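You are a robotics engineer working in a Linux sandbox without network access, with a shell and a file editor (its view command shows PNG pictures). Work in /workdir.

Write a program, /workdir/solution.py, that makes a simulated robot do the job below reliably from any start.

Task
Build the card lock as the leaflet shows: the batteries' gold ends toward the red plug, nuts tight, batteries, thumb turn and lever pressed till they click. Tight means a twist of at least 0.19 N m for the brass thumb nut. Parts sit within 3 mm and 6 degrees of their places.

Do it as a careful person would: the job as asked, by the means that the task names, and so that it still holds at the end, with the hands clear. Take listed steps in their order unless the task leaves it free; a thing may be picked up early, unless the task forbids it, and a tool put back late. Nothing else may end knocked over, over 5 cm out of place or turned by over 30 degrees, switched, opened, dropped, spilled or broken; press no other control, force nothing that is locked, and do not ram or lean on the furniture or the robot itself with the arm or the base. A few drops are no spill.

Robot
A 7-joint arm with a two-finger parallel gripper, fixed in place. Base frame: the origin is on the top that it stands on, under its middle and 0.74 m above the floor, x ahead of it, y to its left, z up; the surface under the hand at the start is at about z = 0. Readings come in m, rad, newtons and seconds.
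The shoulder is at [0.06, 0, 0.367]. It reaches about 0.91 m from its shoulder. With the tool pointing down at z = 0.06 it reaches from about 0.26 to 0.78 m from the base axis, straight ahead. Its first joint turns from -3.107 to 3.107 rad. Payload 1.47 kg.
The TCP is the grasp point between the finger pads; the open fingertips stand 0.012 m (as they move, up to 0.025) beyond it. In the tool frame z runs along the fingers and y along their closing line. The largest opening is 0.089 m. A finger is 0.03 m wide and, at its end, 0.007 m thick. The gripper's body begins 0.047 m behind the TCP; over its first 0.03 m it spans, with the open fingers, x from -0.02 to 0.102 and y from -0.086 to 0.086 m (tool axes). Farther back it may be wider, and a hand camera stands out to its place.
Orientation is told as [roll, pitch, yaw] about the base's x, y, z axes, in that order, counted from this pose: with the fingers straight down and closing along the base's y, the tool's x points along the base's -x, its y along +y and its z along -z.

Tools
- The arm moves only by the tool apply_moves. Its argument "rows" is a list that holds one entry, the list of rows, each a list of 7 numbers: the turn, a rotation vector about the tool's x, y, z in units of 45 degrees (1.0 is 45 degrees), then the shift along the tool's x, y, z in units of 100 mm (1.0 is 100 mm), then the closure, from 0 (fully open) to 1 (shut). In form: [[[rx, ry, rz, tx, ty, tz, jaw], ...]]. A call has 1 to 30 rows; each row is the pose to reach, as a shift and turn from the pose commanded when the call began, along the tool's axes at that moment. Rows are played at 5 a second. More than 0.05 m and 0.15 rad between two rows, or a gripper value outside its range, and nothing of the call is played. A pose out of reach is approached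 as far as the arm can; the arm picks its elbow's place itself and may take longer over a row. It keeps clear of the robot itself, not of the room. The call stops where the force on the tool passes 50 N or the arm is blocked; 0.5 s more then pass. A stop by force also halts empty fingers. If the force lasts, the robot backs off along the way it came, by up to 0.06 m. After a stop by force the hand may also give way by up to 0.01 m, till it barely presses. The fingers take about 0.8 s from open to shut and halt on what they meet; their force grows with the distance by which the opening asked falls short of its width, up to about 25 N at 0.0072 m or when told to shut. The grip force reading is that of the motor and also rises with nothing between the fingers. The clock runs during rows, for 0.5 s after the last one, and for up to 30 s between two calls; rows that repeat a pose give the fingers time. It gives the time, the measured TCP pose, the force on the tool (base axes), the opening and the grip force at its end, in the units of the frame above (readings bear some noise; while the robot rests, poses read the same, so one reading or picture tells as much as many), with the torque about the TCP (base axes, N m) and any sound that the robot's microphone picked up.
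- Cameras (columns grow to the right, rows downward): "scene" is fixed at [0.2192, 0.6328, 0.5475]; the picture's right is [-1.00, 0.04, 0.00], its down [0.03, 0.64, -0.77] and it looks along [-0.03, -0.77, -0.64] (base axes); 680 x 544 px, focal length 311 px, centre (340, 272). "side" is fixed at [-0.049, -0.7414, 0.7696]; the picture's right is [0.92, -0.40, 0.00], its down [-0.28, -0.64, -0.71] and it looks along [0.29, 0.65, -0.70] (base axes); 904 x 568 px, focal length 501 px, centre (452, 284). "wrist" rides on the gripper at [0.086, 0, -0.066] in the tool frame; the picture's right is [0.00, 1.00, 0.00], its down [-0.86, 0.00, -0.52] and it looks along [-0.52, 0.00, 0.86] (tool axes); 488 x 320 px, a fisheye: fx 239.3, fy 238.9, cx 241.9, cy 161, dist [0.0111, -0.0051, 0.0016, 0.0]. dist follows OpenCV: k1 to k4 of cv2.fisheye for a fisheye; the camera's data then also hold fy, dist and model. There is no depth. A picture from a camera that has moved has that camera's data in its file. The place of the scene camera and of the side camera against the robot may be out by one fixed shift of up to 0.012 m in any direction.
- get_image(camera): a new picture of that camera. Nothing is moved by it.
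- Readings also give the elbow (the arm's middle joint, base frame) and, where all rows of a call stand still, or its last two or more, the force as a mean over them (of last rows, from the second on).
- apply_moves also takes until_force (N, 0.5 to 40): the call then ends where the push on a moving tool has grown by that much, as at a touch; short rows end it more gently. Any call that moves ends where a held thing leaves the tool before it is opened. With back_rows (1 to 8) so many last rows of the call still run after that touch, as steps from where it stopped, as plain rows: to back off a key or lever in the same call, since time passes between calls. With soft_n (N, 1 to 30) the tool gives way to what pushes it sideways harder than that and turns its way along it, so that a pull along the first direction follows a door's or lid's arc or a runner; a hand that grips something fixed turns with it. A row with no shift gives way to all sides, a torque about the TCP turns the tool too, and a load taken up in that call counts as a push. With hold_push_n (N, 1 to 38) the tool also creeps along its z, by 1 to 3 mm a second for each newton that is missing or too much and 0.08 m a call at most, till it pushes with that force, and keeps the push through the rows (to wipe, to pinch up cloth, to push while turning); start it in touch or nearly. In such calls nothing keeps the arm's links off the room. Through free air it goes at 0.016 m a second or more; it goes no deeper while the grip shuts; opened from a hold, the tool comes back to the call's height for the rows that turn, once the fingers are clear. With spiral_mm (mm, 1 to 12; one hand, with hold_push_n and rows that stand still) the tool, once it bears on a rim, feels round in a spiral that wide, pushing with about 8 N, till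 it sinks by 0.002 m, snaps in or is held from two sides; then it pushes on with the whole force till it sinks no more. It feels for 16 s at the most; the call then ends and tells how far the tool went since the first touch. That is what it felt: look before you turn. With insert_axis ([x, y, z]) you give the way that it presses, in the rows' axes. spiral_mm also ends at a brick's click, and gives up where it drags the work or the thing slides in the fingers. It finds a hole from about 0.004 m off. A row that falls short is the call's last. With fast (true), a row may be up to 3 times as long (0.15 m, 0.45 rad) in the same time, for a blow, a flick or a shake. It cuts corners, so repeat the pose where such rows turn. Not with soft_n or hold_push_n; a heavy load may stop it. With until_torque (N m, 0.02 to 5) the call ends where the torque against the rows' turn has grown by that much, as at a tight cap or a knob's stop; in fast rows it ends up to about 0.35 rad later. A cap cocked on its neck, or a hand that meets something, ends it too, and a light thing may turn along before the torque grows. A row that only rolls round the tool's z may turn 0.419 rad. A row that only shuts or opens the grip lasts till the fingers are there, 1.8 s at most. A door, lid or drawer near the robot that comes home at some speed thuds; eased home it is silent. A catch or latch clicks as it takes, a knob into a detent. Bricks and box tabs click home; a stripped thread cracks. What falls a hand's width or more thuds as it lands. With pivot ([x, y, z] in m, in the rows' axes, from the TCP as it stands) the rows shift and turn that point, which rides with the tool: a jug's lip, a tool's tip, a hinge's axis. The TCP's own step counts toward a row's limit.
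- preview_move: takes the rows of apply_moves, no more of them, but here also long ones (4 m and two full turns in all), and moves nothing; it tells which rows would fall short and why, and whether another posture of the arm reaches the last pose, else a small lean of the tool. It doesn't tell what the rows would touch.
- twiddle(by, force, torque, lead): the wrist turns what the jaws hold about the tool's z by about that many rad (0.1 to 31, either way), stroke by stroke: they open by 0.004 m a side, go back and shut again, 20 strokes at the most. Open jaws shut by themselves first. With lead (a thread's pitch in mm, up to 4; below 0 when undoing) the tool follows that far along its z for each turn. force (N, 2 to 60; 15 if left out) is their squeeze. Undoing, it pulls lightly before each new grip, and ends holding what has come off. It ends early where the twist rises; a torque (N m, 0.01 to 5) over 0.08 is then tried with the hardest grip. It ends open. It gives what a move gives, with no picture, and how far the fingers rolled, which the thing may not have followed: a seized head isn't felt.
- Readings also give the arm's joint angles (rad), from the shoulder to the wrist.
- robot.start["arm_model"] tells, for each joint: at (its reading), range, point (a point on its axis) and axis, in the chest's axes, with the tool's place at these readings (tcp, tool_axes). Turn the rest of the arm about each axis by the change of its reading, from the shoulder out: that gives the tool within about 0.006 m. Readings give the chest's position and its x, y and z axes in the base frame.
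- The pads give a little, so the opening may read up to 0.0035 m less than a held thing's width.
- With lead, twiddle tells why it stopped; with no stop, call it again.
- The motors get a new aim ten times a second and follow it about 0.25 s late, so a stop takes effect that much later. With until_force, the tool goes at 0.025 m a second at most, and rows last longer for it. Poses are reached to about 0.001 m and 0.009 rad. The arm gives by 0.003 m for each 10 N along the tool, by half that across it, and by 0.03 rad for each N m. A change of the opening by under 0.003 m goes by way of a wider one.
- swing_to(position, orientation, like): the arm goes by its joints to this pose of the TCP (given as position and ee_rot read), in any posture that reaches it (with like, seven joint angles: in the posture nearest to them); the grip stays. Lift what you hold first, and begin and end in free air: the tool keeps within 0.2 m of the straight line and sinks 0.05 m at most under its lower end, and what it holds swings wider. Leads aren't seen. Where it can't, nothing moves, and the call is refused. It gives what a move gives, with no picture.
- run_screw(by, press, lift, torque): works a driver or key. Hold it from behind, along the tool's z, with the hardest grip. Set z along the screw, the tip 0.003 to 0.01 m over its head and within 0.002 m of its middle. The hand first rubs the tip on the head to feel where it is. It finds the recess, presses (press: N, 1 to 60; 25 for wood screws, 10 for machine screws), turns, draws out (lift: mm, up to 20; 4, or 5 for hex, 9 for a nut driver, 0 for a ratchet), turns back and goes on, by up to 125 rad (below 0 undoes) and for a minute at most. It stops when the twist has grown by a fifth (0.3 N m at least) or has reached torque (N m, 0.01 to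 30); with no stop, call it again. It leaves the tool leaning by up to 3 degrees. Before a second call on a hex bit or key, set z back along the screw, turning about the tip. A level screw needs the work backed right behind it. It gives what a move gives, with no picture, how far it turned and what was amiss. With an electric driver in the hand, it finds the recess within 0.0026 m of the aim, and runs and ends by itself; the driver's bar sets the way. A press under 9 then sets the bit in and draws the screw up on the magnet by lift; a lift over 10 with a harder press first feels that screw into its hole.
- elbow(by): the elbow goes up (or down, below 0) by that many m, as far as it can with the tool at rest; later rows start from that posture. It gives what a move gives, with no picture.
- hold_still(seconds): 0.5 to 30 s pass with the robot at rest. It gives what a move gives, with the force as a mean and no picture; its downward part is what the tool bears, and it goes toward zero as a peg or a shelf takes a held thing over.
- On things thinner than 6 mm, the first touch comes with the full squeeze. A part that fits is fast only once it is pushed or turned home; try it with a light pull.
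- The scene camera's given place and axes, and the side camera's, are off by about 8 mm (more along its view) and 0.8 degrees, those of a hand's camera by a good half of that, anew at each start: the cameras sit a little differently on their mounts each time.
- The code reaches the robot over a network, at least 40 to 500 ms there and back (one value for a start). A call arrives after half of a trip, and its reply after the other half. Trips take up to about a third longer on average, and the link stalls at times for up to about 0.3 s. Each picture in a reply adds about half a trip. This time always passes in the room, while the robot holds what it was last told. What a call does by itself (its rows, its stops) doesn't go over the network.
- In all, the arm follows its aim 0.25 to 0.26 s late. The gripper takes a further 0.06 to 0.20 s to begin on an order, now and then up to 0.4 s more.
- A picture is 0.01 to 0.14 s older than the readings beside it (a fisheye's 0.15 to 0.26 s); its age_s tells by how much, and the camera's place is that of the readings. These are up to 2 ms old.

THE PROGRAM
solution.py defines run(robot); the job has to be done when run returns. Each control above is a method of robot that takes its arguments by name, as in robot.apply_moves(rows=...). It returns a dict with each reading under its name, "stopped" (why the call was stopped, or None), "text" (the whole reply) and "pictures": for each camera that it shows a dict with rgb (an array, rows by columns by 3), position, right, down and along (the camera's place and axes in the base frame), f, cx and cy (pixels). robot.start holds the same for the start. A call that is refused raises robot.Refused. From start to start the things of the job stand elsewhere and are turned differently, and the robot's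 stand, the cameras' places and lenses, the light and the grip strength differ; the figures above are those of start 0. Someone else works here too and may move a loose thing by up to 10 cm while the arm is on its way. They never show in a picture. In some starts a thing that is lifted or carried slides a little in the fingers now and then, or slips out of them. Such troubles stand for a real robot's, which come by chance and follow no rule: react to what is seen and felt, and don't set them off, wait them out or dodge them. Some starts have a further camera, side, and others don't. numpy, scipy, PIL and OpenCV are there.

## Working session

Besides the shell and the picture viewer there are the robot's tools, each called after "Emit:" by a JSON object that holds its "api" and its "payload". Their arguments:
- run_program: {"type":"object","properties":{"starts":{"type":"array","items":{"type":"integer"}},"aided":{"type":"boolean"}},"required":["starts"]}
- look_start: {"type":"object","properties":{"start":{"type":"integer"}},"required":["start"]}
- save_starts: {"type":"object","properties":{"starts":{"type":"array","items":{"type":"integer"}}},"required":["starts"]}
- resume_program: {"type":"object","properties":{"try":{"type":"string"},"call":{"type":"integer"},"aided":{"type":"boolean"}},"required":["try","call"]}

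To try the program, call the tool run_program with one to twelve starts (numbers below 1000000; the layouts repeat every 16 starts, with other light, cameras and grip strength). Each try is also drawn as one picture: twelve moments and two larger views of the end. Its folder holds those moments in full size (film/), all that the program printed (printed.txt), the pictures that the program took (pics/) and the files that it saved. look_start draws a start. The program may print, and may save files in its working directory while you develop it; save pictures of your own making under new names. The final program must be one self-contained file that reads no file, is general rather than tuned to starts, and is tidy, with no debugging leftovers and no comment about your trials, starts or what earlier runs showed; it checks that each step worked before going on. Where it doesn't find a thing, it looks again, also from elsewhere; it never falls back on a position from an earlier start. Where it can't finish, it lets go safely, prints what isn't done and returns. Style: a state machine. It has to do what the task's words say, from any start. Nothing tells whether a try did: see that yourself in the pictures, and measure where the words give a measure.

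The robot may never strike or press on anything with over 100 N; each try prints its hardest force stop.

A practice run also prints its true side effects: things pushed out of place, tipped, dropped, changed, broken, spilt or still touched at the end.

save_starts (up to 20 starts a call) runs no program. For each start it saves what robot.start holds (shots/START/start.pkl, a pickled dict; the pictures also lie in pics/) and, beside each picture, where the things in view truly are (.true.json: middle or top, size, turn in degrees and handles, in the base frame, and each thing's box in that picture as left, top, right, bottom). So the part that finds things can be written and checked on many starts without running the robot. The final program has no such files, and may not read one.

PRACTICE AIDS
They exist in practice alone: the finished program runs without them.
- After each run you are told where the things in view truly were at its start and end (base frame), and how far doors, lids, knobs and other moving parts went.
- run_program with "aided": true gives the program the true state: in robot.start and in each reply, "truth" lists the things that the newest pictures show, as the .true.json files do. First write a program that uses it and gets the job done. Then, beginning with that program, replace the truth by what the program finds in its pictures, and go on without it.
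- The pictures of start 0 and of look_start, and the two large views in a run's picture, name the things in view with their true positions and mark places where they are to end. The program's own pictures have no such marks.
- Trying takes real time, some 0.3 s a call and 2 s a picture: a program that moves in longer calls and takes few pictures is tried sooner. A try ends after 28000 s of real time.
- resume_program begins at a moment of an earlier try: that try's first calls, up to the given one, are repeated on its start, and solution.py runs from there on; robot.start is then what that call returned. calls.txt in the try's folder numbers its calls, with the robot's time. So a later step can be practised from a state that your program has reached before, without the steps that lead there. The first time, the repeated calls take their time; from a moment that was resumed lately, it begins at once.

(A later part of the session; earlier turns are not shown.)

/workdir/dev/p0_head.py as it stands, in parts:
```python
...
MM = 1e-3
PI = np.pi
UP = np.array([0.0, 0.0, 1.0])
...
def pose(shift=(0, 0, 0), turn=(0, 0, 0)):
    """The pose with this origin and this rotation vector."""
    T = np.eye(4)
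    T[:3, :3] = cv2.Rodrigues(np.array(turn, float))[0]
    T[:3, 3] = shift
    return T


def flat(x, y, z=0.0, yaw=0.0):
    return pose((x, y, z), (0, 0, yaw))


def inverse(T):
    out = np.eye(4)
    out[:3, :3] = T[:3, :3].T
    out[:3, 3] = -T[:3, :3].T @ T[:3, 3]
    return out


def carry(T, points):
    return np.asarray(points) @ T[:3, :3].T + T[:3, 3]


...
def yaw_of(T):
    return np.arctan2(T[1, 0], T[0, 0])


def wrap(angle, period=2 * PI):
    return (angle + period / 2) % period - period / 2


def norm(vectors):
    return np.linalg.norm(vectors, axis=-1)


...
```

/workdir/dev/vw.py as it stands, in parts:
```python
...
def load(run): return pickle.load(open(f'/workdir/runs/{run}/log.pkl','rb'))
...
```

View /workdir/v/l0.png

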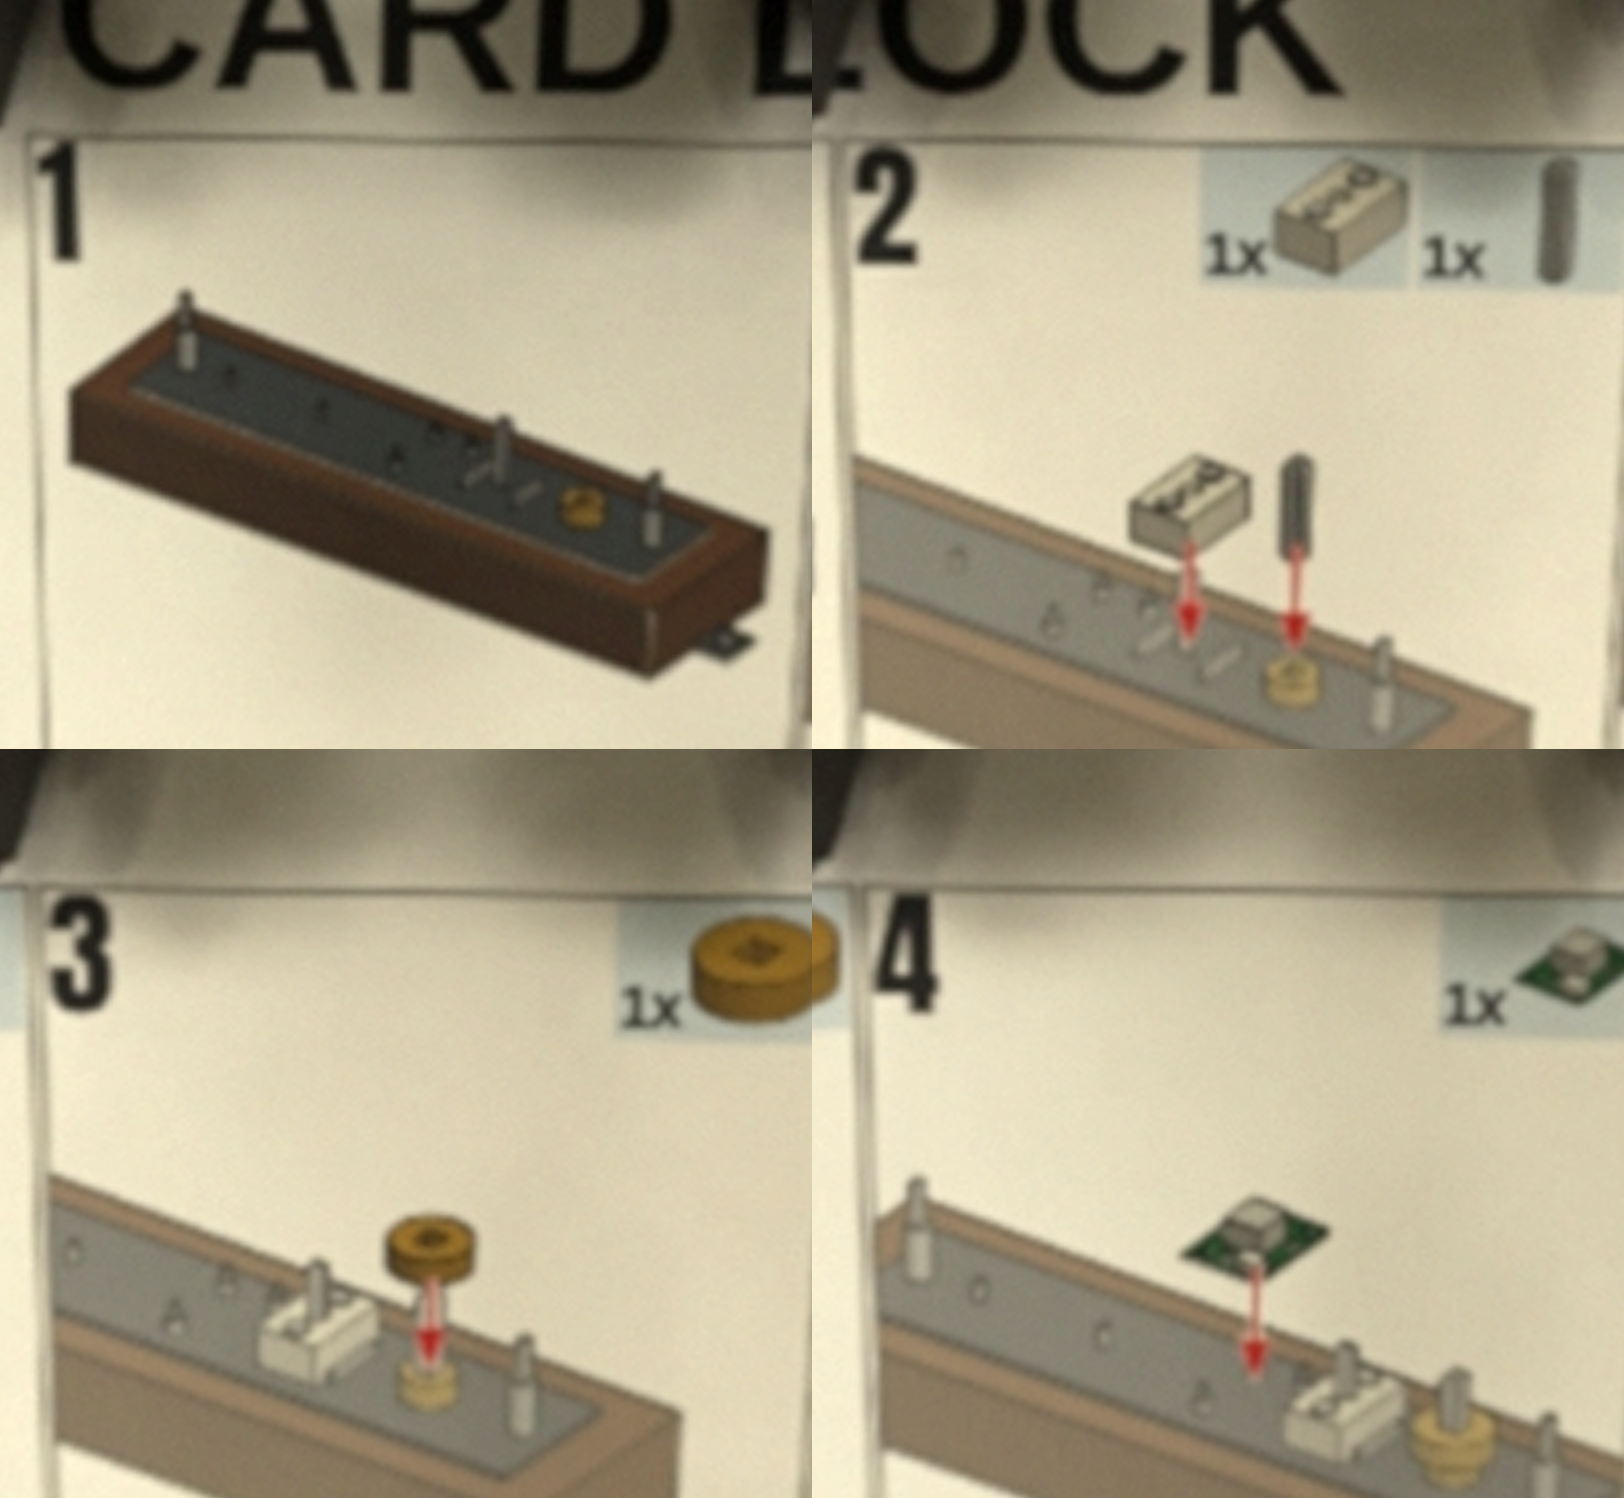

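View /workdir/v/scenes.png

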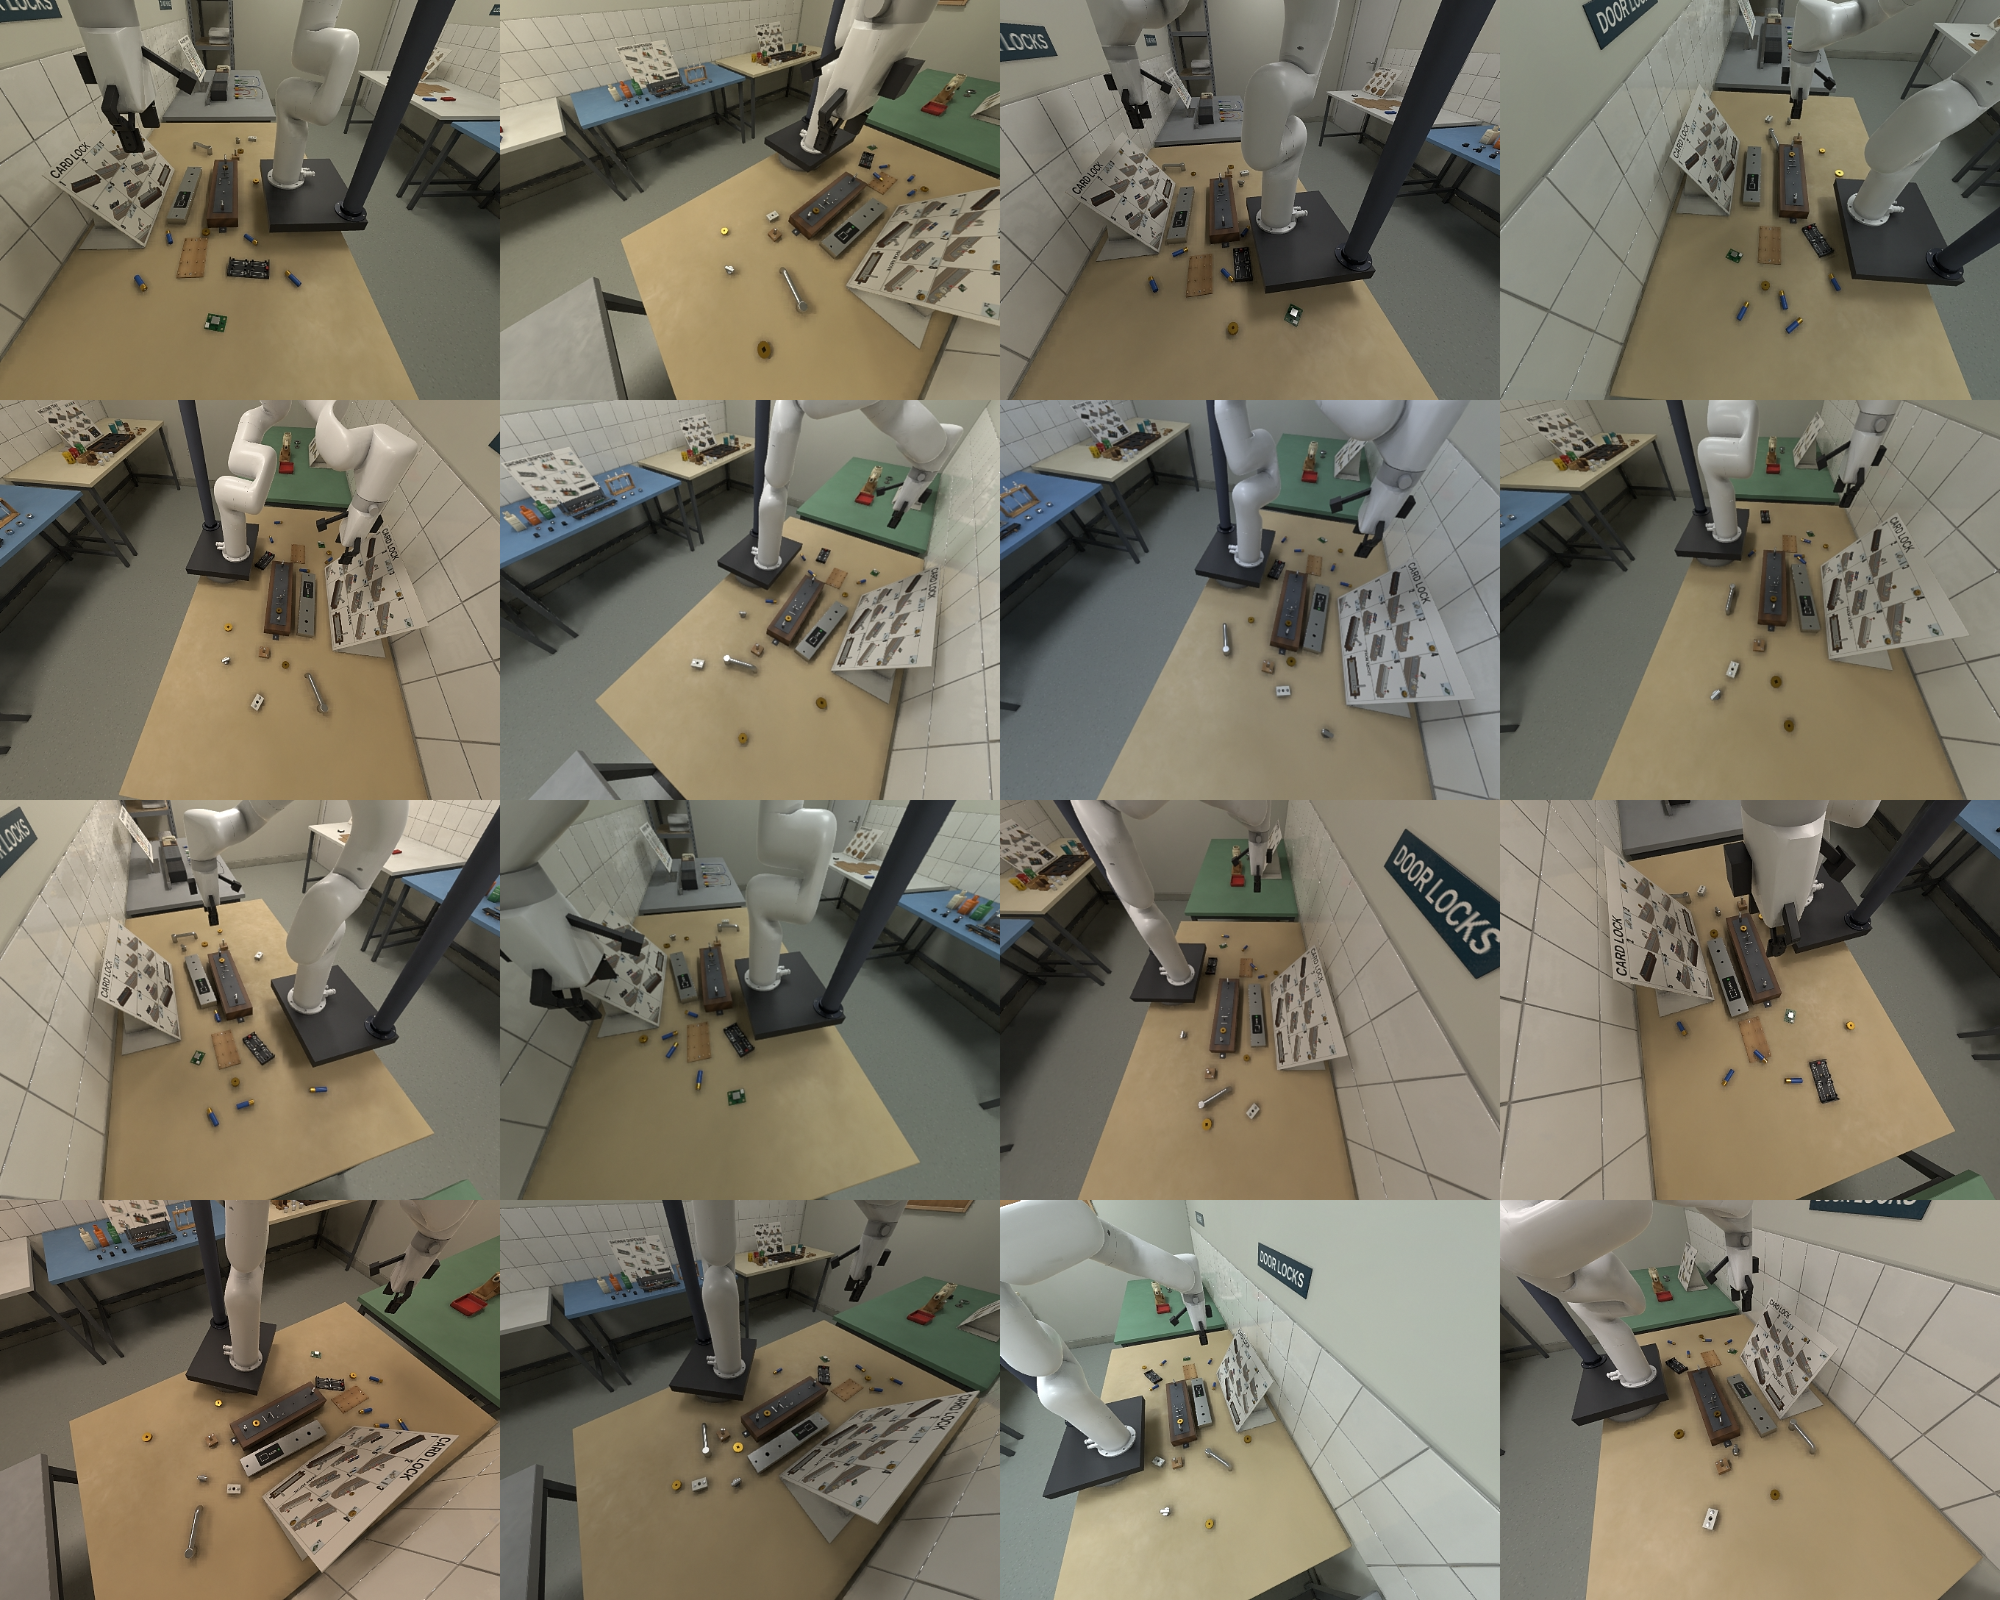

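View /workdir/v/wrists.png

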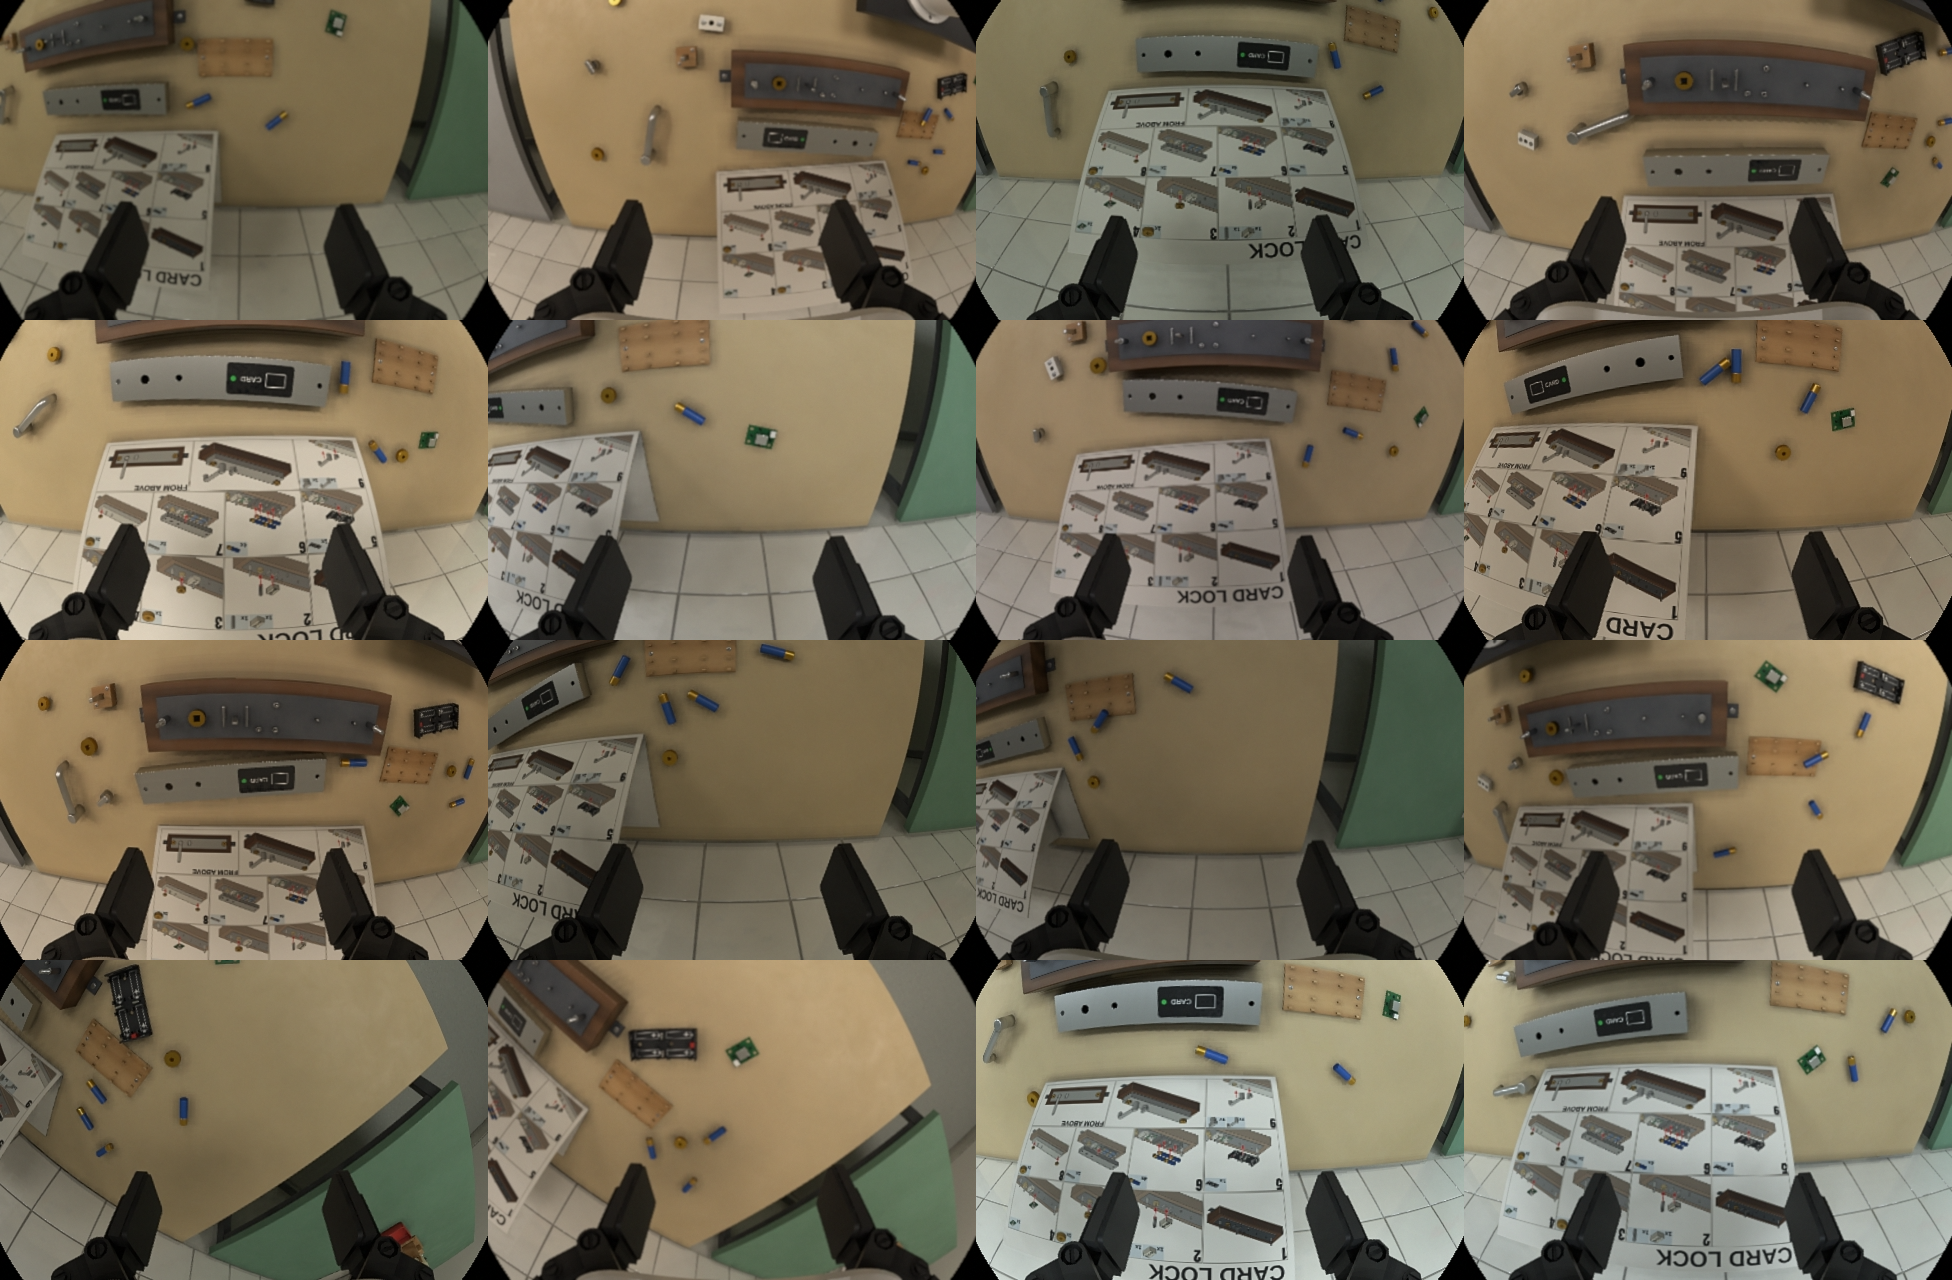

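```bash
cd /workdir/dev && cat > p1_shapes.py <<'EOF'


# ---------------------------------------------------------------- shapes

class Solid:
    """A box, or a cylinder about its own z. `edges` names those that show in a picture: top, sides, bottom."""

    def __init__(self, T, half, is_round=False, paint=None, edges=""):
        self.T, self.back, self.half = T, inverse(T), np.array(half, float)
        self.is_round, self.paint, self.edges = is_round, paint, edges

    def placed(self, T):
        return Solid(T @ self.T, self.half, self.is_round, self.paint, self.edges)

    def distance(self, points):
        """Signed distances from its surface."""
        p = abs(carry(self.back, points))
        if self.is_round:
            d = np.stack([norm(p[..., :2]), p[..., 2]], -1) - self.half[1:]
        else:
            d = p - self.half
        return norm(np.maximum(d, 0)) + np.minimum(d.max(-1), 0)

    def entry(self, eye, points, shrink=0.0):
        """How far along the way from the eye to each point (1 at the point) it is entered; inf where it is missed."""
        half = self.half - shrink
        start = carry(self.back, eye)
        way = carry(self.back, points) - start + 1e-12
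        a, b = (-half - start) / way, (half - start) / way
        near, far = np.minimum(a, b).max(-1), np.maximum(a, b).min(-1)
        if self.is_round:
            square = (way[..., :2] ** 2).sum(-1)
            middle = -(way[..., :2] @ start[:2]) / square
            reach = middle ** 2 - (start[:2] @ start[:2] - half[0] ** 2) / square
            root = np.sqrt(np.maximum(reach, 0))
            near, far = np.maximum(near, middle - root), np.minimum(far, middle + root)
        return np.where((near < far) & (far > 0) & (half.min() > 0), near, np.inf)

    def outline(self, eye, spacing):
        """Points on the edges named, as seen from the eye, and the edges' directions there."""
        hx, hy, hz = self.half
        ex, ey, _ = carry(self.back, eye)

        def spread(half):
            count = int(np.clip(2 * half / spacing - 1, 1, 40))
            return ((np.arange(count) + 1) / (count + 1) * 2 - 1) * half

        rows = []
        for z in [hz] * ("t" in self.edges) + [-hz] * ("b" in self.edges):
            if self.is_round:
                angles = np.linspace(0, 2 * PI, max(8, int(2 * PI * hx / spacing)), endpoint=False)
                rows += [(hx * c, hx * s, z, -s, c, 0) for c, s in zip(np.cos(angles), np.sin(angles))]
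            else:
                rows += [(x, y, z, 1, 0, 0) for y in (-hy, hy) for x in spread(hx)]
                rows += [(x, y, z, 0, 1, 0) for x in (-hx, hx) for y in spread(hy)]
        if "s" in self.edges:
            if self.is_round:
                angles = np.arctan2(ey, ex) + np.array([-1, 1]) * np.arccos(min(1, hx / np.hypot(ex, ey)))
                corners = zip(hx * np.cos(angles), hx * np.sin(angles))
            else:
                corners = [(i * hx, j * hy) for i in (-1, 1) for j in (-1, 1) if (i * ex > hx) != (j * ey > hy)]
            rows += [(x, y, z, 0, 0, 1) for x, y in corners for z in spread(hz)]
        rows = np.array(rows).reshape(-1, 6)
        return carry(self.T, rows[:, :3]), rows[:, 3:] @ self.T[:3, :3].T


def box(x, y, length, width, bottom, top, paint=None, edges=""):
    """An upright box; this and the next two take millimetres."""
    half = np.array([length, width, top - bottom]) * MM / 2
    return Solid(flat(x * MM, y * MM, (bottom + top) * MM / 2), half, False, paint, edges)


def drum(x, y, diameter, bottom, top, paint=None, edges=""):
    half = np.array([diameter, diameter, top - bottom]) * MM / 2
    return Solid(flat(x * MM, y * MM, (bottom + top) * MM / 2), half, True, paint, edges)


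def rod(begin, end, diameter, paint=None, edges=""):
    begin, end = np.array(begin) * MM, np.array(end) * MM
    length = norm(end - begin)
    turn = np.cross(UP, end - begin)
    T = pose((begin + end) / 2, turn / norm(turn) * np.arccos((end - begin)[2] / length))
    return Solid(T, (diameter * MM / 2, diameter * MM / 2, length / 2), True, paint, edges)


def placed(solids, T):
    return [solid.placed(T) for solid in solids]


def clearance(balls, solids):
    """The least gap between the solids and each set of balls (rows of x, y, z, radius)."""
    gap = np.full(balls.shape[:-2], 1.0)
    low, high = balls.reshape(-1, 4).min(0), balls.reshape(-1, 4).max(0)
    for solid in solids:
        outside = np.maximum(low[:3] - solid.T[:3, 3], solid.T[:3, 3] - high[:3]).clip(0)
        if norm(outside) < norm(solid.half) + high[3] + 0.05:
            gap = np.minimum(gap, (solid.distance(balls[..., :3]) - balls[..., 3]).min(-1))
    return gap


def hidden(points, eye, solids):
    covered = np.zeros(points.shape[:-1], bool)
    for solid in solids:
        covered |= solid.entry(eye, points, 0.3 * MM) < 1
    return covered
EOF
cat > k0.py <<'EOF'
exec(open('/workdir/dev/p0_head.py').read()); exec(open('/workdir/dev/p1_shapes.py').read())
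import pickle
U=pickle.load(open('/workdir/dev/layouts.pkl','rb'))
for i,u in enumerate(U):
    B=u[-1][1]
    P=carry(B,np.array([[-143,0,0],[-101,-15,0],[-47,-15,0],[8,0,0],[50,0,0],[100,0,0],[143,0,0]])*MM)
    print(i,(B[:2,3]*1e3).round(),round(np.degrees(yaw_of(B))),(norm(P[:,:2]-[0.06,0])*1e3).round(), [(n[:9],(carry(B,T[:3,3])[:2]*1e3).round().tolist(),round(np.degrees(yaw_of(B@T)))) for n,T in u[:-1] if not 0.2<norm(carry(B,T[:3,3])[:2]-[0.06,0])<0.66])
s=pickle.load(open('/workdir/shots/0/start.pkl','rb'))
print(s.keys()); print(s['arm_model']); print(s['text'])
for i in range(16):
    s=pickle.load(open(f'/workdir/shots/{i}/start.pkl','rb')); print(i,s['position'],s['ee_rot'],s['joint angles'],s['chest position'],list(s['pictures']))
EOF
python3 k0.py
```

```text
0 [276. -50.] -90 [235. 207. 201. 224. 238. 263. 290.] [('brass thu', [152.0, -114.0], -12)]
1 [ 276. -150.] -90 [216. 207. 226. 268. 294. 330. 364.] [('brass cam', [440.0, -645.0], -97)]
2 [ 226. -200.] -90 [176. 181. 215. 266. 300. 343. 381.] [('battery h', [179.0, 79.0], -92), ('blue batt', [151.0, -58.0], -126), ('lever han', [470.0, -570.0], -100)]
3 [ 276. -200.] -90 [223. 224. 253. 300. 330. 370. 405.] [('motor uni', [373.0, -617.0], 157), ('battery h', [201.0, 65.0], -63)]
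4 [ 276. -150.] -90 [216. 207. 226. 268. 294. 330. 364.] [('battery h', [190.0, 60.0], 64)]
5 [ 276. -100.] -90 [220. 201. 208. 241. 263. 294. 325.] [('blue batt', [162.0, -129.0], 29), ('brass thu', [348.0, -615.0], -97)]
6 [ 276. -150.] -90 [216. 207. 226. 268. 294. 330. 364.] [('battery h', [183.0, 53.0], 81), ('thumb tur', [437.0, -555.0], -101)]
7 [ 276. -200.] -90 [223. 224. 253. 300. 330. 370. 405.] [('blue batt', [172.0, -6.0], 58), ('brass thu', [329.0, -665.0], 18)]
8 [ 276. -250.] -90 [241. 250. 286. 336. 370. 411. 448.] [('brass thu', [225.0, -650.0], -106), ('lever han', [407.0, -636.0], 89)]
9 [ 226. -150.] -90 [166. 159. 183. 229. 260. 300. 337.] []
10 [ 276. -150.] -90 [216. 207. 226. 268. 294. 330. 364.] [('battery h', [163.0, 142.0], -90)]
11 [276. 150.] -90 [364. 322. 281. 258. 238. 222. 216.] [('blue batt', [467.0, 526.0], 40), ('brass thu', [175.0, -27.0], -66)]
12 [ 230. -159.] -135 [277. 244. 225. 233. 237. 251. 270.] [('brass thu', [-6.0, -169.0], -115)]
13 [301. -89.] -135 [342. 302. 268. 254. 241. 234. 236.] [('blue batt', [785.0, 144.0], 144)]
14 [276. 150.] -90 [364. 322. 281. 258. 238. 222. 216.] [('motor uni', [170.0, -82.0], -134)]
15 [ 276. -150.] -90 [216. 207. 226. 268. 294. 330. 364.] [('battery h', [192.0, 144.0], -67)]
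dict_keys(['stopped', 'text', 'time', 'position', 'ee_rot', 'ft_force', 'wrist_torque', 'grip_width', 'grip_force', 'joint angles', 'elbow', 'chest position', 'chest axes', 'pictures', 'arm_model'])
{'at': [0.69621, -0.21729, -0.04049, 2.11045, -0.00977, 1.24826, -2.48151], 'range': [[-3.05433, 3.05433], [-2.02458, 2.05949], [-3.05433, 3.05433], [-0.05236, 3.15905], [-3.05433, 3.05433], [-1.65806, 3.10669], [-3.05433, 3.05433]], 'point': [[0.06, 0.0, 0.0], [0.06, 0.0, 0.0], [0.0115, -0.0405, 0.2861], [0.0522, -0.0093, 0.2975], [0.3287, 0.2043, 0.2624], [0.3287, 0.2043, 0.2624], [0.3888, 0.2508, 0.1654]], 'axis': [[0.0, 0.0, 1.0], [-0.6414, 0.7672, 0.0], [-0.1655, -0.1383, 0.9765], [-0.6105, 0.792, 0.0087], [0.7495, 0.5812, -0.3169], [-0.613, 0.7901, -0.0005], [0.0004, -0.0004, -1.0]], 'slides': [False, False, False, False, False, False, False], 'tcp': [0.3889, 0.2508, 0.0156], 'tool_axes': [[-1.0, 0.0002, -0.0004], [0.0002, 1.0, -0.0004], [0.0004, -0.0004, -1.0]]}
time: 0.0
position: [0.389, 0.2506, 0.3827]
ee_rot: [0.0, 0.0, 0.0]
ft_force: [-0.1, 0.6, 0.1]
wrist_torque: [-0.02, -0.02, -0.01]
grip_width: 0.0887
grip_force: 0.2
joint angles: [0.696, -0.218, -0.04, 2.11, -0.01, 1.248, -2.482]
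elbow: [0.0526, -0.0103, 0.6649]
chest position: [-0.0002, 0.0001, 0.3669]
chest axes: [[1.0, 0.0, 0.0], [0.0, 1.0, 0.0], [0.0, 0.0, 1.0]]
0 [0.389, 0.2506, 0.3827] [0.0, 0.0, 0.0] [0.696, -0.218, -0.04, 2.11, -0.01, 1.248, -2.482] [-0.0002, 0.0001, 0.3669] ['scene', 'wrist', 'side']
1 [0.2742, -0.3287, 0.379] [0.0, 0.0, 0.0] [-1.082, -0.288, 0.079, 2.187, 0.024, 1.243, 2.128] [0.0, -0.0002, 0.3668] ['scene', 'wrist', 'side']
2 [0.4357, -0.215, 0.3671] [0.0, 0.0, 0.0] [-0.826, -0.152, 0.288, 2.082, 0.047, 1.206, 2.585] [-0.0, 0.0002, 0.3671] ['scene', 'wrist', 'side']
3 [0.2999, -0.2711, 0.2788] [0.0, 0.0, 0.0] [-0.948, -0.305, 0.098, 2.498, 0.037, 0.949, 2.265] [0.0001, -0.0003, 0.3671] ['scene', 'wrist', 'side']
4 [0.4427, -0.135, 0.288] [0.0, 0.0, 0.0] [-1.871, -0.888, 1.269, 2.267, 0.866, 1.34, 2.121] [0.0002, -0.0001, 0.367] ['scene', 'wrist', 'side']
5 [0.4537, 0.2816, 0.3028] [0.0, 0.0, 0.0] [0.429, 0.073, 0.197, 2.028, -0.016, 1.042, -2.508] [0.0001, -0.0, 0.3671] ['scene', 'wrist', 'side']
6 [0.396, -0.1485, 0.3719] [0.0, 0.0, 0.0] [-0.52, -0.374, 0.091, 2.279, 0.035, 1.234, 2.693] [-0.0, -0.0, 0.3671] ['scene', 'wrist', 'side']
7 [0.4602, -0.0514, 0.2979] [0.0, 0.0, 0.0] [-1.653, -0.902, 1.239, 2.258, 0.857, 1.374, 2.328] [0.0, -0.0002, 0.367] ['scene', 'wrist', 'side']
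8 [0.3018, -0.2971, 0.2961] [0.0, 0.0, 0.0] [-0.99, -0.255, 0.098, 2.398, 0.03, 0.997, 2.231] [-0.0001, 0.0001, 0.3669] ['scene', 'wrist', 'side']
9 [0.4188, 0.1996, 0.311] [0.0, 0.0, 0.0] [0.962, -0.195, -0.431, 2.279, -0.094, 1.042, -2.557] [0.0001, 0.0002, 0.367] ['scene', 'wrist', 'side']
10 [0.4072, 0.3457, 0.3314] [0.0, 0.0, 0.0] [0.66, 0.065, 0.127, 1.951, -0.009, 1.126, -2.351] [-0.0, 0.0001, 0.3669] ['scene', 'wrist', 'side']
11 [0.2994, 0.2961, 0.3286] [0.0, 0.0, 0.0] [0.752, -0.298, 0.127, 2.34, 0.042, 1.098, -2.286] [-0.0, 0.0, 0.367] ['scene', 'wrist', 'side']
12 [0.4931, 0.2048, 0.2856] [0.0, 0.0, 0.0] [0.159, 0.079, 0.288, 2.077, -0.026, 0.991, -2.681] [-0.0001, 0.0001, 0.3672] ['scene', 'wrist', 'side']
13 [0.4754, 0.243, 0.3109] [0.0, -0.002, -0.002] [0.291, 0.056, 0.243, 2.026, -0.016, 1.061, -2.599] [0.0001, -0.0002, 0.3671] ['scene', 'wrist', 'side']
14 [0.4556, 0.2786, 0.2967] [0.0, 0.0, 0.0] [0.326, 0.08, 0.295, 2.04, -0.028, 1.025, -2.506] [-0.0001, 0.0002, 0.3669] ['scene', 'wrist', 'side']
15 [0.4631, -0.03, 0.31] [0.0, 0.0, -0.002] [-1.707, 0.866, 1.927, 2.238, -0.815, 1.377, -2.555] [0.0, 0.0001, 0.3669] ['scene', 'wrist', 'side']
```

```bash
cd /workdir/dev && cat > p3_kin.py <<'EOF'


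# ---------------------------------------------------------------- the robot's body

SHOULDER = np.array([0.06, 0.0, 0.367])
UPPER_ARM = np.array([0.0525, 0.0, 0.293])
FOREARM = np.array([-0.0775, 0.0, 0.3425])
WRIST_TO_TCP = np.array([-0.076, 0.0, 0.247])
JOINT_LOW = np.array([-2.9, -1.9, -2.9, 0.55, -2.95, -1.55, -2.95])
JOINT_HIGH = np.array([2.9, 1.9, 2.9, 3.11, 2.95, 2.9, 2.95])
WIDEST = 0.0887
STAND = [box(0, 35, 276, 332, 68, 101), drum(0, 0, 226, 0, 70), drum(60, 0, 130, 100, 114),
         drum(60, 0, 104, 100, 270), drum(60, 0, 190, 270, 430), drum(-90, 170, 90, 100, 1500)]


def about(axis, angles):
    """Rotation matrices about the y (1) or the z axis (2)."""
    c, s = np.cos(angles), np.sin(angles)
    R = np.zeros(np.shape(angles) + (3, 3))
    i, j = (axis + 1) % 3, (axis + 2) % 3
    R[..., axis, axis], R[..., i, i], R[..., j, j], R[..., j, i], R[..., i, j] = 1, c, c, s, -s
    return R


def links(q):
    """For rows of joint angles: the elbow, the wrist, the forearm's axes and the tool's pose."""
    upper = about(2, q[:, 0]) @ about(1, q[:, 1]) @ about(2, q[:, 2])
    fore = upper @ about(1, q[:, 3])
    hand = fore @ about(2, q[:, 4]) @ about(1, q[:, 5])
    elbow = SHOULDER + upper @ UPPER_ARM
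    wrist = elbow + fore @ FOREARM
    T = np.tile(np.eye(4), (len(q), 1, 1))
    T[:, :3, :3], T[:, :3, 3] = hand @ about(2, q[:, 6] + PI), wrist + hand @ WRIST_TO_TCP
    return elbow, wrist, fore, T


def postures(T):
    """The joint angles that give this tool pose, one row for each of many places of the elbow."""
    def axes(a, b):
        return np.stack([a, b, np.cross(a, b)], -1)

    def unit(vectors):
        return vectors / (norm(vectors)[:, None] + 1e-12)

    q7 = np.tile(np.linspace(JOINT_LOW[6], JOINT_HIGH[6], 170), 2)
    side = np.repeat([1.0, -1.0], len(q7) // 2)
    hand = T[:3, :3] @ about(2, -q7 - PI)
    reach = T[:3, 3] - hand @ WRIST_TO_TCP - SHOULDER
    bend = (norm(reach) ** 2 - UPPER_ARM @ UPPER_ARM - FOREARM @ FOREARM) / (2 * norm(UPPER_ARM) * norm(FOREARM))
    q4 = np.arccos(bend.clip(-1, 1)) + np.arctan2(*UPPER_ARM[::2]) - np.arctan2(*FOREARM[::2])
    own_line, own_forearm = unit(UPPER_ARM + about(1, q4) @ FOREARM), about(1, q4)[:, :, 2]
    along = (own_line * own_forearm).sum(1)
    own_aside = own_forearm - along[:, None] * own_line
    line, hinge = unit(reach), hand[:, :, 1]
    slant = (line * hinge).sum(1)
    square = hinge - slant[:, None] * line
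    swivel = -along * slant / (norm(own_aside) * norm(square) + 1e-12)
    aside = (swivel[:, None] * unit(square)
             + (side * np.sqrt(1 - swivel.clip(-1, 1) ** 2))[:, None] * np.cross(line, unit(square)))
    upper = axes(line, aside) @ axes(own_line, unit(own_aside)).transpose(0, 2, 1)
    wrist = (upper @ about(1, q4)).transpose(0, 2, 1) @ hand
    q = np.stack([np.arctan2(upper[:, 1, 2], upper[:, 0, 2]), np.arccos(upper[:, 2, 2].clip(-1, 1)),
                  np.arctan2(upper[:, 2, 1], -upper[:, 2, 0]), q4, np.arctan2(-wrist[:, 0, 1], wrist[:, 1, 1]),
                  np.arctan2(-wrist[:, 2, 0], wrist[:, 2, 2]), q7], 1)[(abs(bend) < 1) & (abs(swivel) < 1)]
    mirrored = q.copy()
    mirrored[:, [0, 2]], mirrored[:, 1] = wrap(q[:, [0, 2]] + PI), -q[:, 1]
    q = np.vstack([q, mirrored])
    return q[((q >= JOINT_LOW) & (q <= JOINT_HIGH)).all(1)]


def strain(q):
    """How far postures are from the plain one, with the elbow up and the joints clear of their ends."""
    room = np.minimum(q - JOINT_LOW, JOINT_HIGH - q)
    return 0.6 * abs(q[:, 2]) + 0.4 * abs(q[:, 4]) + (1 - room / [.3, .3, .3, .1, .3, .3, .4]).clip(0).sum(1) * 0.5


def fingertip(width):
    """How far the fingertips stand beyond the TCP at this opening."""
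    return np.sqrt(0.055 ** 2 - (width / 2 - 0.0089) ** 2) - 0.030


def finger_balls(width):
    """The fingers as balls, in the tool's frame."""
    pad, tip = width / 2 / MM, fingertip(width) / MM
    rows = [(x, pad + 3.5, tip - back, 3.5) for x in (-13, -6.5, 0, 6.5, 13) for back in (3.5, 12)]
    rows += [(x, pad + 6, tip - back, 6) for x in (-10, 0, 10) for back in (22, 32)]
    rows += [(x, pad + out, tip - back, size) for x in (-7, 7) for out, back, size in ((10, 46, 10), (26, 61, 14))]
    rows += [(0, (pad + 26 + 35) / 2, (tip - 61 - 91) / 2, 18)]
    return np.vstack([rows, np.array(rows) * [1, -1, 1, 1]]) * MM


BODY_BALLS = np.array([(0, 20, -70, 20), (0, -20, -70, 20), (0, 18, -107, 36), (0, -18, -107, 36), (0, 0, -140, 45),
                       (0, 0, -180, 45), (0, 0, -225, 50), (-48, 0, -120, 25), (-48, 0, -145, 25), (93, 0, -79, 25),
                       (65, 0, -108, 15)]) * MM


def hand_balls(width):
    return np.vstack([finger_balls(width), BODY_BALLS])


def balls_at(T, balls):
    """The balls carried by one pose or by a stack of them."""
    centres = balls[:, :3] @ np.swapaxes(T[..., :3, :3], -1, -2) + T[..., None, :3, 3]
    return np.concatenate([centres, np.broadcast_to(balls[:, 3:], centres.shape[:-1] + (1,))], -1)


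def arm_balls(q):
    """The forearm and the wrist as balls, for rows of joint angles."""
    elbow, wrist, fore, _ = links(q)
    centres = np.stack([elbow, wrist - 0.24 * fore[:, :, 2], wrist - 0.16 * fore[:, :, 2],
                        wrist - 0.08 * fore[:, :, 2], wrist], 1)
    sizes = np.broadcast_to(np.array([0.07, 0.05, 0.05, 0.055, 0.06])[:, None], (len(q), 5, 1))
    return np.concatenate([centres, sizes], -1)
EOF
cat > k1.py <<'EOF'
for f in ('p0_head','p1_shapes','p3_kin'): exec(open(f'/workdir/dev/{f}.py').read())
import time
np.set_printoptions(precision=2,suppress=True,linewidth=200)
q0=np.array([[0.69621, -0.21729, -0.04049, 2.11045, -0.00977, 1.24826, -2.48151]])
T=links(q0)[3][0]; print(T[:3,3]*1e3)
t=time.time(); q=postures(T); print(time.time()-t,len(q), abs(links(q)[3]-T).max(), q[np.argmin(norm(q-q0))])
for r in (0.11,0.13,0.16,0.18,0.2,0.22,0.3,0.5,0.7):
  for z in (0.015,0.07,0.1,0.15):
    T=flat(0.06+r,0,z,PI/2)@FINGERS_DOWN
    q=postures(T)
    if len(q)==0: print(r,z,'none'); continue
    c=clearance(arm_balls(q),STAND)
    s=strain(q)+(c<0)*10; i=s.argmin()
    print(r,z,len(q),q[i],s[i].round(2),c[i].round(3),clearance(balls_at(T,hand_balls(0.03)),STAND).round(3))
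EOF
python3 k1.py
```

```text
[388.89 250.74 382.36]
0.0010042190551757812 139 2.3764665799466678e-11 [ 0.61 -0.22  0.03  2.11  0.01  1.25 -2.5 ]
0.11 0.015 164 [-0.71  0.44  0.29  2.94 -2.65  0.26 -2.5 ] 1.23 0.013 -0.024
0.11 0.07 64 [-0.02  0.08  0.35  3.01  2.64 -0.06 -0.75] 1.27 0.016 -0.035
0.11 0.1 120 [ 1.14 -0.16 -0.85  3.03  2.65 -0.25 -0.79] 1.64 0.005 -0.035
0.11 0.15 120 [-0.81 -0.43  0.54  3.01 -2.72 -0.55 -2.25] 1.52 0.001 -0.035
0.13 0.015 216 [ 0.56  0.43 -0.22  2.88  2.64  0.19 -0.72] 1.19 0.034 -0.004
0.13 0.07 82 [-0.1   0.13  0.36  2.94  2.65 -0.1  -0.82] 1.28 0.036 -0.015
0.13 0.1 142 [ 1.53 -0.22 -1.17  3.01  2.39 -0.3  -0.47] 1.66 0.011 -0.015
0.13 0.15 142 [ 0.99 -0.4  -0.71  2.95  2.64 -0.55 -0.82] 1.48 0.016 -0.015
0.16 0.015 292 [-1.13  1.32  1.    2.98  1.04 -1.24  0.3 ] 1.02 0.001 0.022
0.16 0.07 156 [-0.18  0.19  0.4   2.84  2.63 -0.15 -0.86] 1.29 0.063 0.015
0.16 0.1 146 [ 1.81 -0.54 -1.45  3.01  1.9  -0.57 -0.02] 1.63 0.014 0.015
0.16 0.15 144 [ 1.72 -1.19 -1.3   3.01  1.89 -1.23  0.02] 1.54 0.01 0.013
0.18 0.015 348 [-0.84  0.88  0.94  2.98  1.06 -0.79  0.54] 0.99 0.001 0.04
0.18 0.07 180 [-0.21  0.23  0.4   2.77  2.63 -0.18 -0.89] 1.29 0.081 0.035
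0.18 0.1 150 [-1.29  1.1   1.53  2.97  1.62 -1.11  0.09] 1.57 0.03 0.035
0.18 0.15 146 [ 1.74 -1.11 -1.34  2.93  1.9  -1.17 -0.05] 1.56 0.03 0.032
0.2 0.015 330 [-0.55  0.6   0.72  2.98  0.92 -0.49  0.79] 0.8 0.001 0.059
0.2 0.07 222 [ 1.3   0.09 -0.93  3.06  1.16  0.08  0.79] 1.27 0.001 0.055
0.2 0.1 176 [-1.25  0.99  1.52  2.89  1.68 -1.    0.02] 1.58 0.05 0.055
0.2 0.15 174 [ 1.78 -1.12 -1.39  2.86  1.88 -1.19 -0.09] 1.58 0.05 0.052
0.22 0.015 309 [-0.24  0.46  0.38  2.98  0.56 -0.31  1.13] 0.45 0.0 0.079
0.22 0.07 256 [ 0.71  0.06 -0.47  3.06  0.7   0.04  1.1 ] 0.8 0.001 0.075
0.22 0.1 228 [-0.93 -0.37  1.28  3.04  1.05  0.41  0.89] 1.34 0.002 0.075
0.22 0.15 228 [ 0.88 -0.99 -1.21  3.02 -1.14  1.04  2.32] 1.23 0.001 0.072
0.3 0.015 204 [ 0.    0.44  0.    2.78  0.02 -0.08  1.55] 0.01 0.069 0.383
0.3 0.07 232 [ 0.02  0.17 -0.02  2.84  0.02  0.13  1.55] 0.02 0.064 0.381
0.3 0.1 246 [ 0.21  0.03 -0.2   2.85  0.02  0.26  1.55] 0.13 0.054 0.381
0.3 0.15 240 [-0.05 -0.19  0.06  2.85  0.02  0.48  1.55] 0.05 0.044 0.381
0.5 0.015 152 [ 0.02  0.71 -0.01  2.07  0.02  0.36  1.55] 0.02 0.115 1.0
0.5 0.07 156 [ 0.02  0.56 -0.02  2.11  0.02  0.47  1.55] 0.02 0.119 0.571
0.5 0.1 154 [ 0.03  0.48 -0.03  2.12  0.02  0.54  1.55] 0.03 0.123 0.571
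0.5 0.15 154 [ 0.04  0.37 -0.04  2.12  0.02  0.65  1.55] 0.03 0.131 0.571
0.7 0.015 32 [ 0.02  1.32 -0.04  0.85  0.05  0.98  1.55] 0.04 0.362 1.0
0.7 0.07 40 [ 0.02  1.18 -0.04  0.93  0.04  1.02  1.55] 0.04 0.356 1.0
0.7 0.1 40 [ 0.02  1.13 -0.04  0.95  0.04  1.06  1.55] 0.04 0.353 1.0
0.7 0.15 50 [ 0.02  1.05 -0.04  0.95  0.04  1.15  1.55] 0.04 0.346 1.0
```

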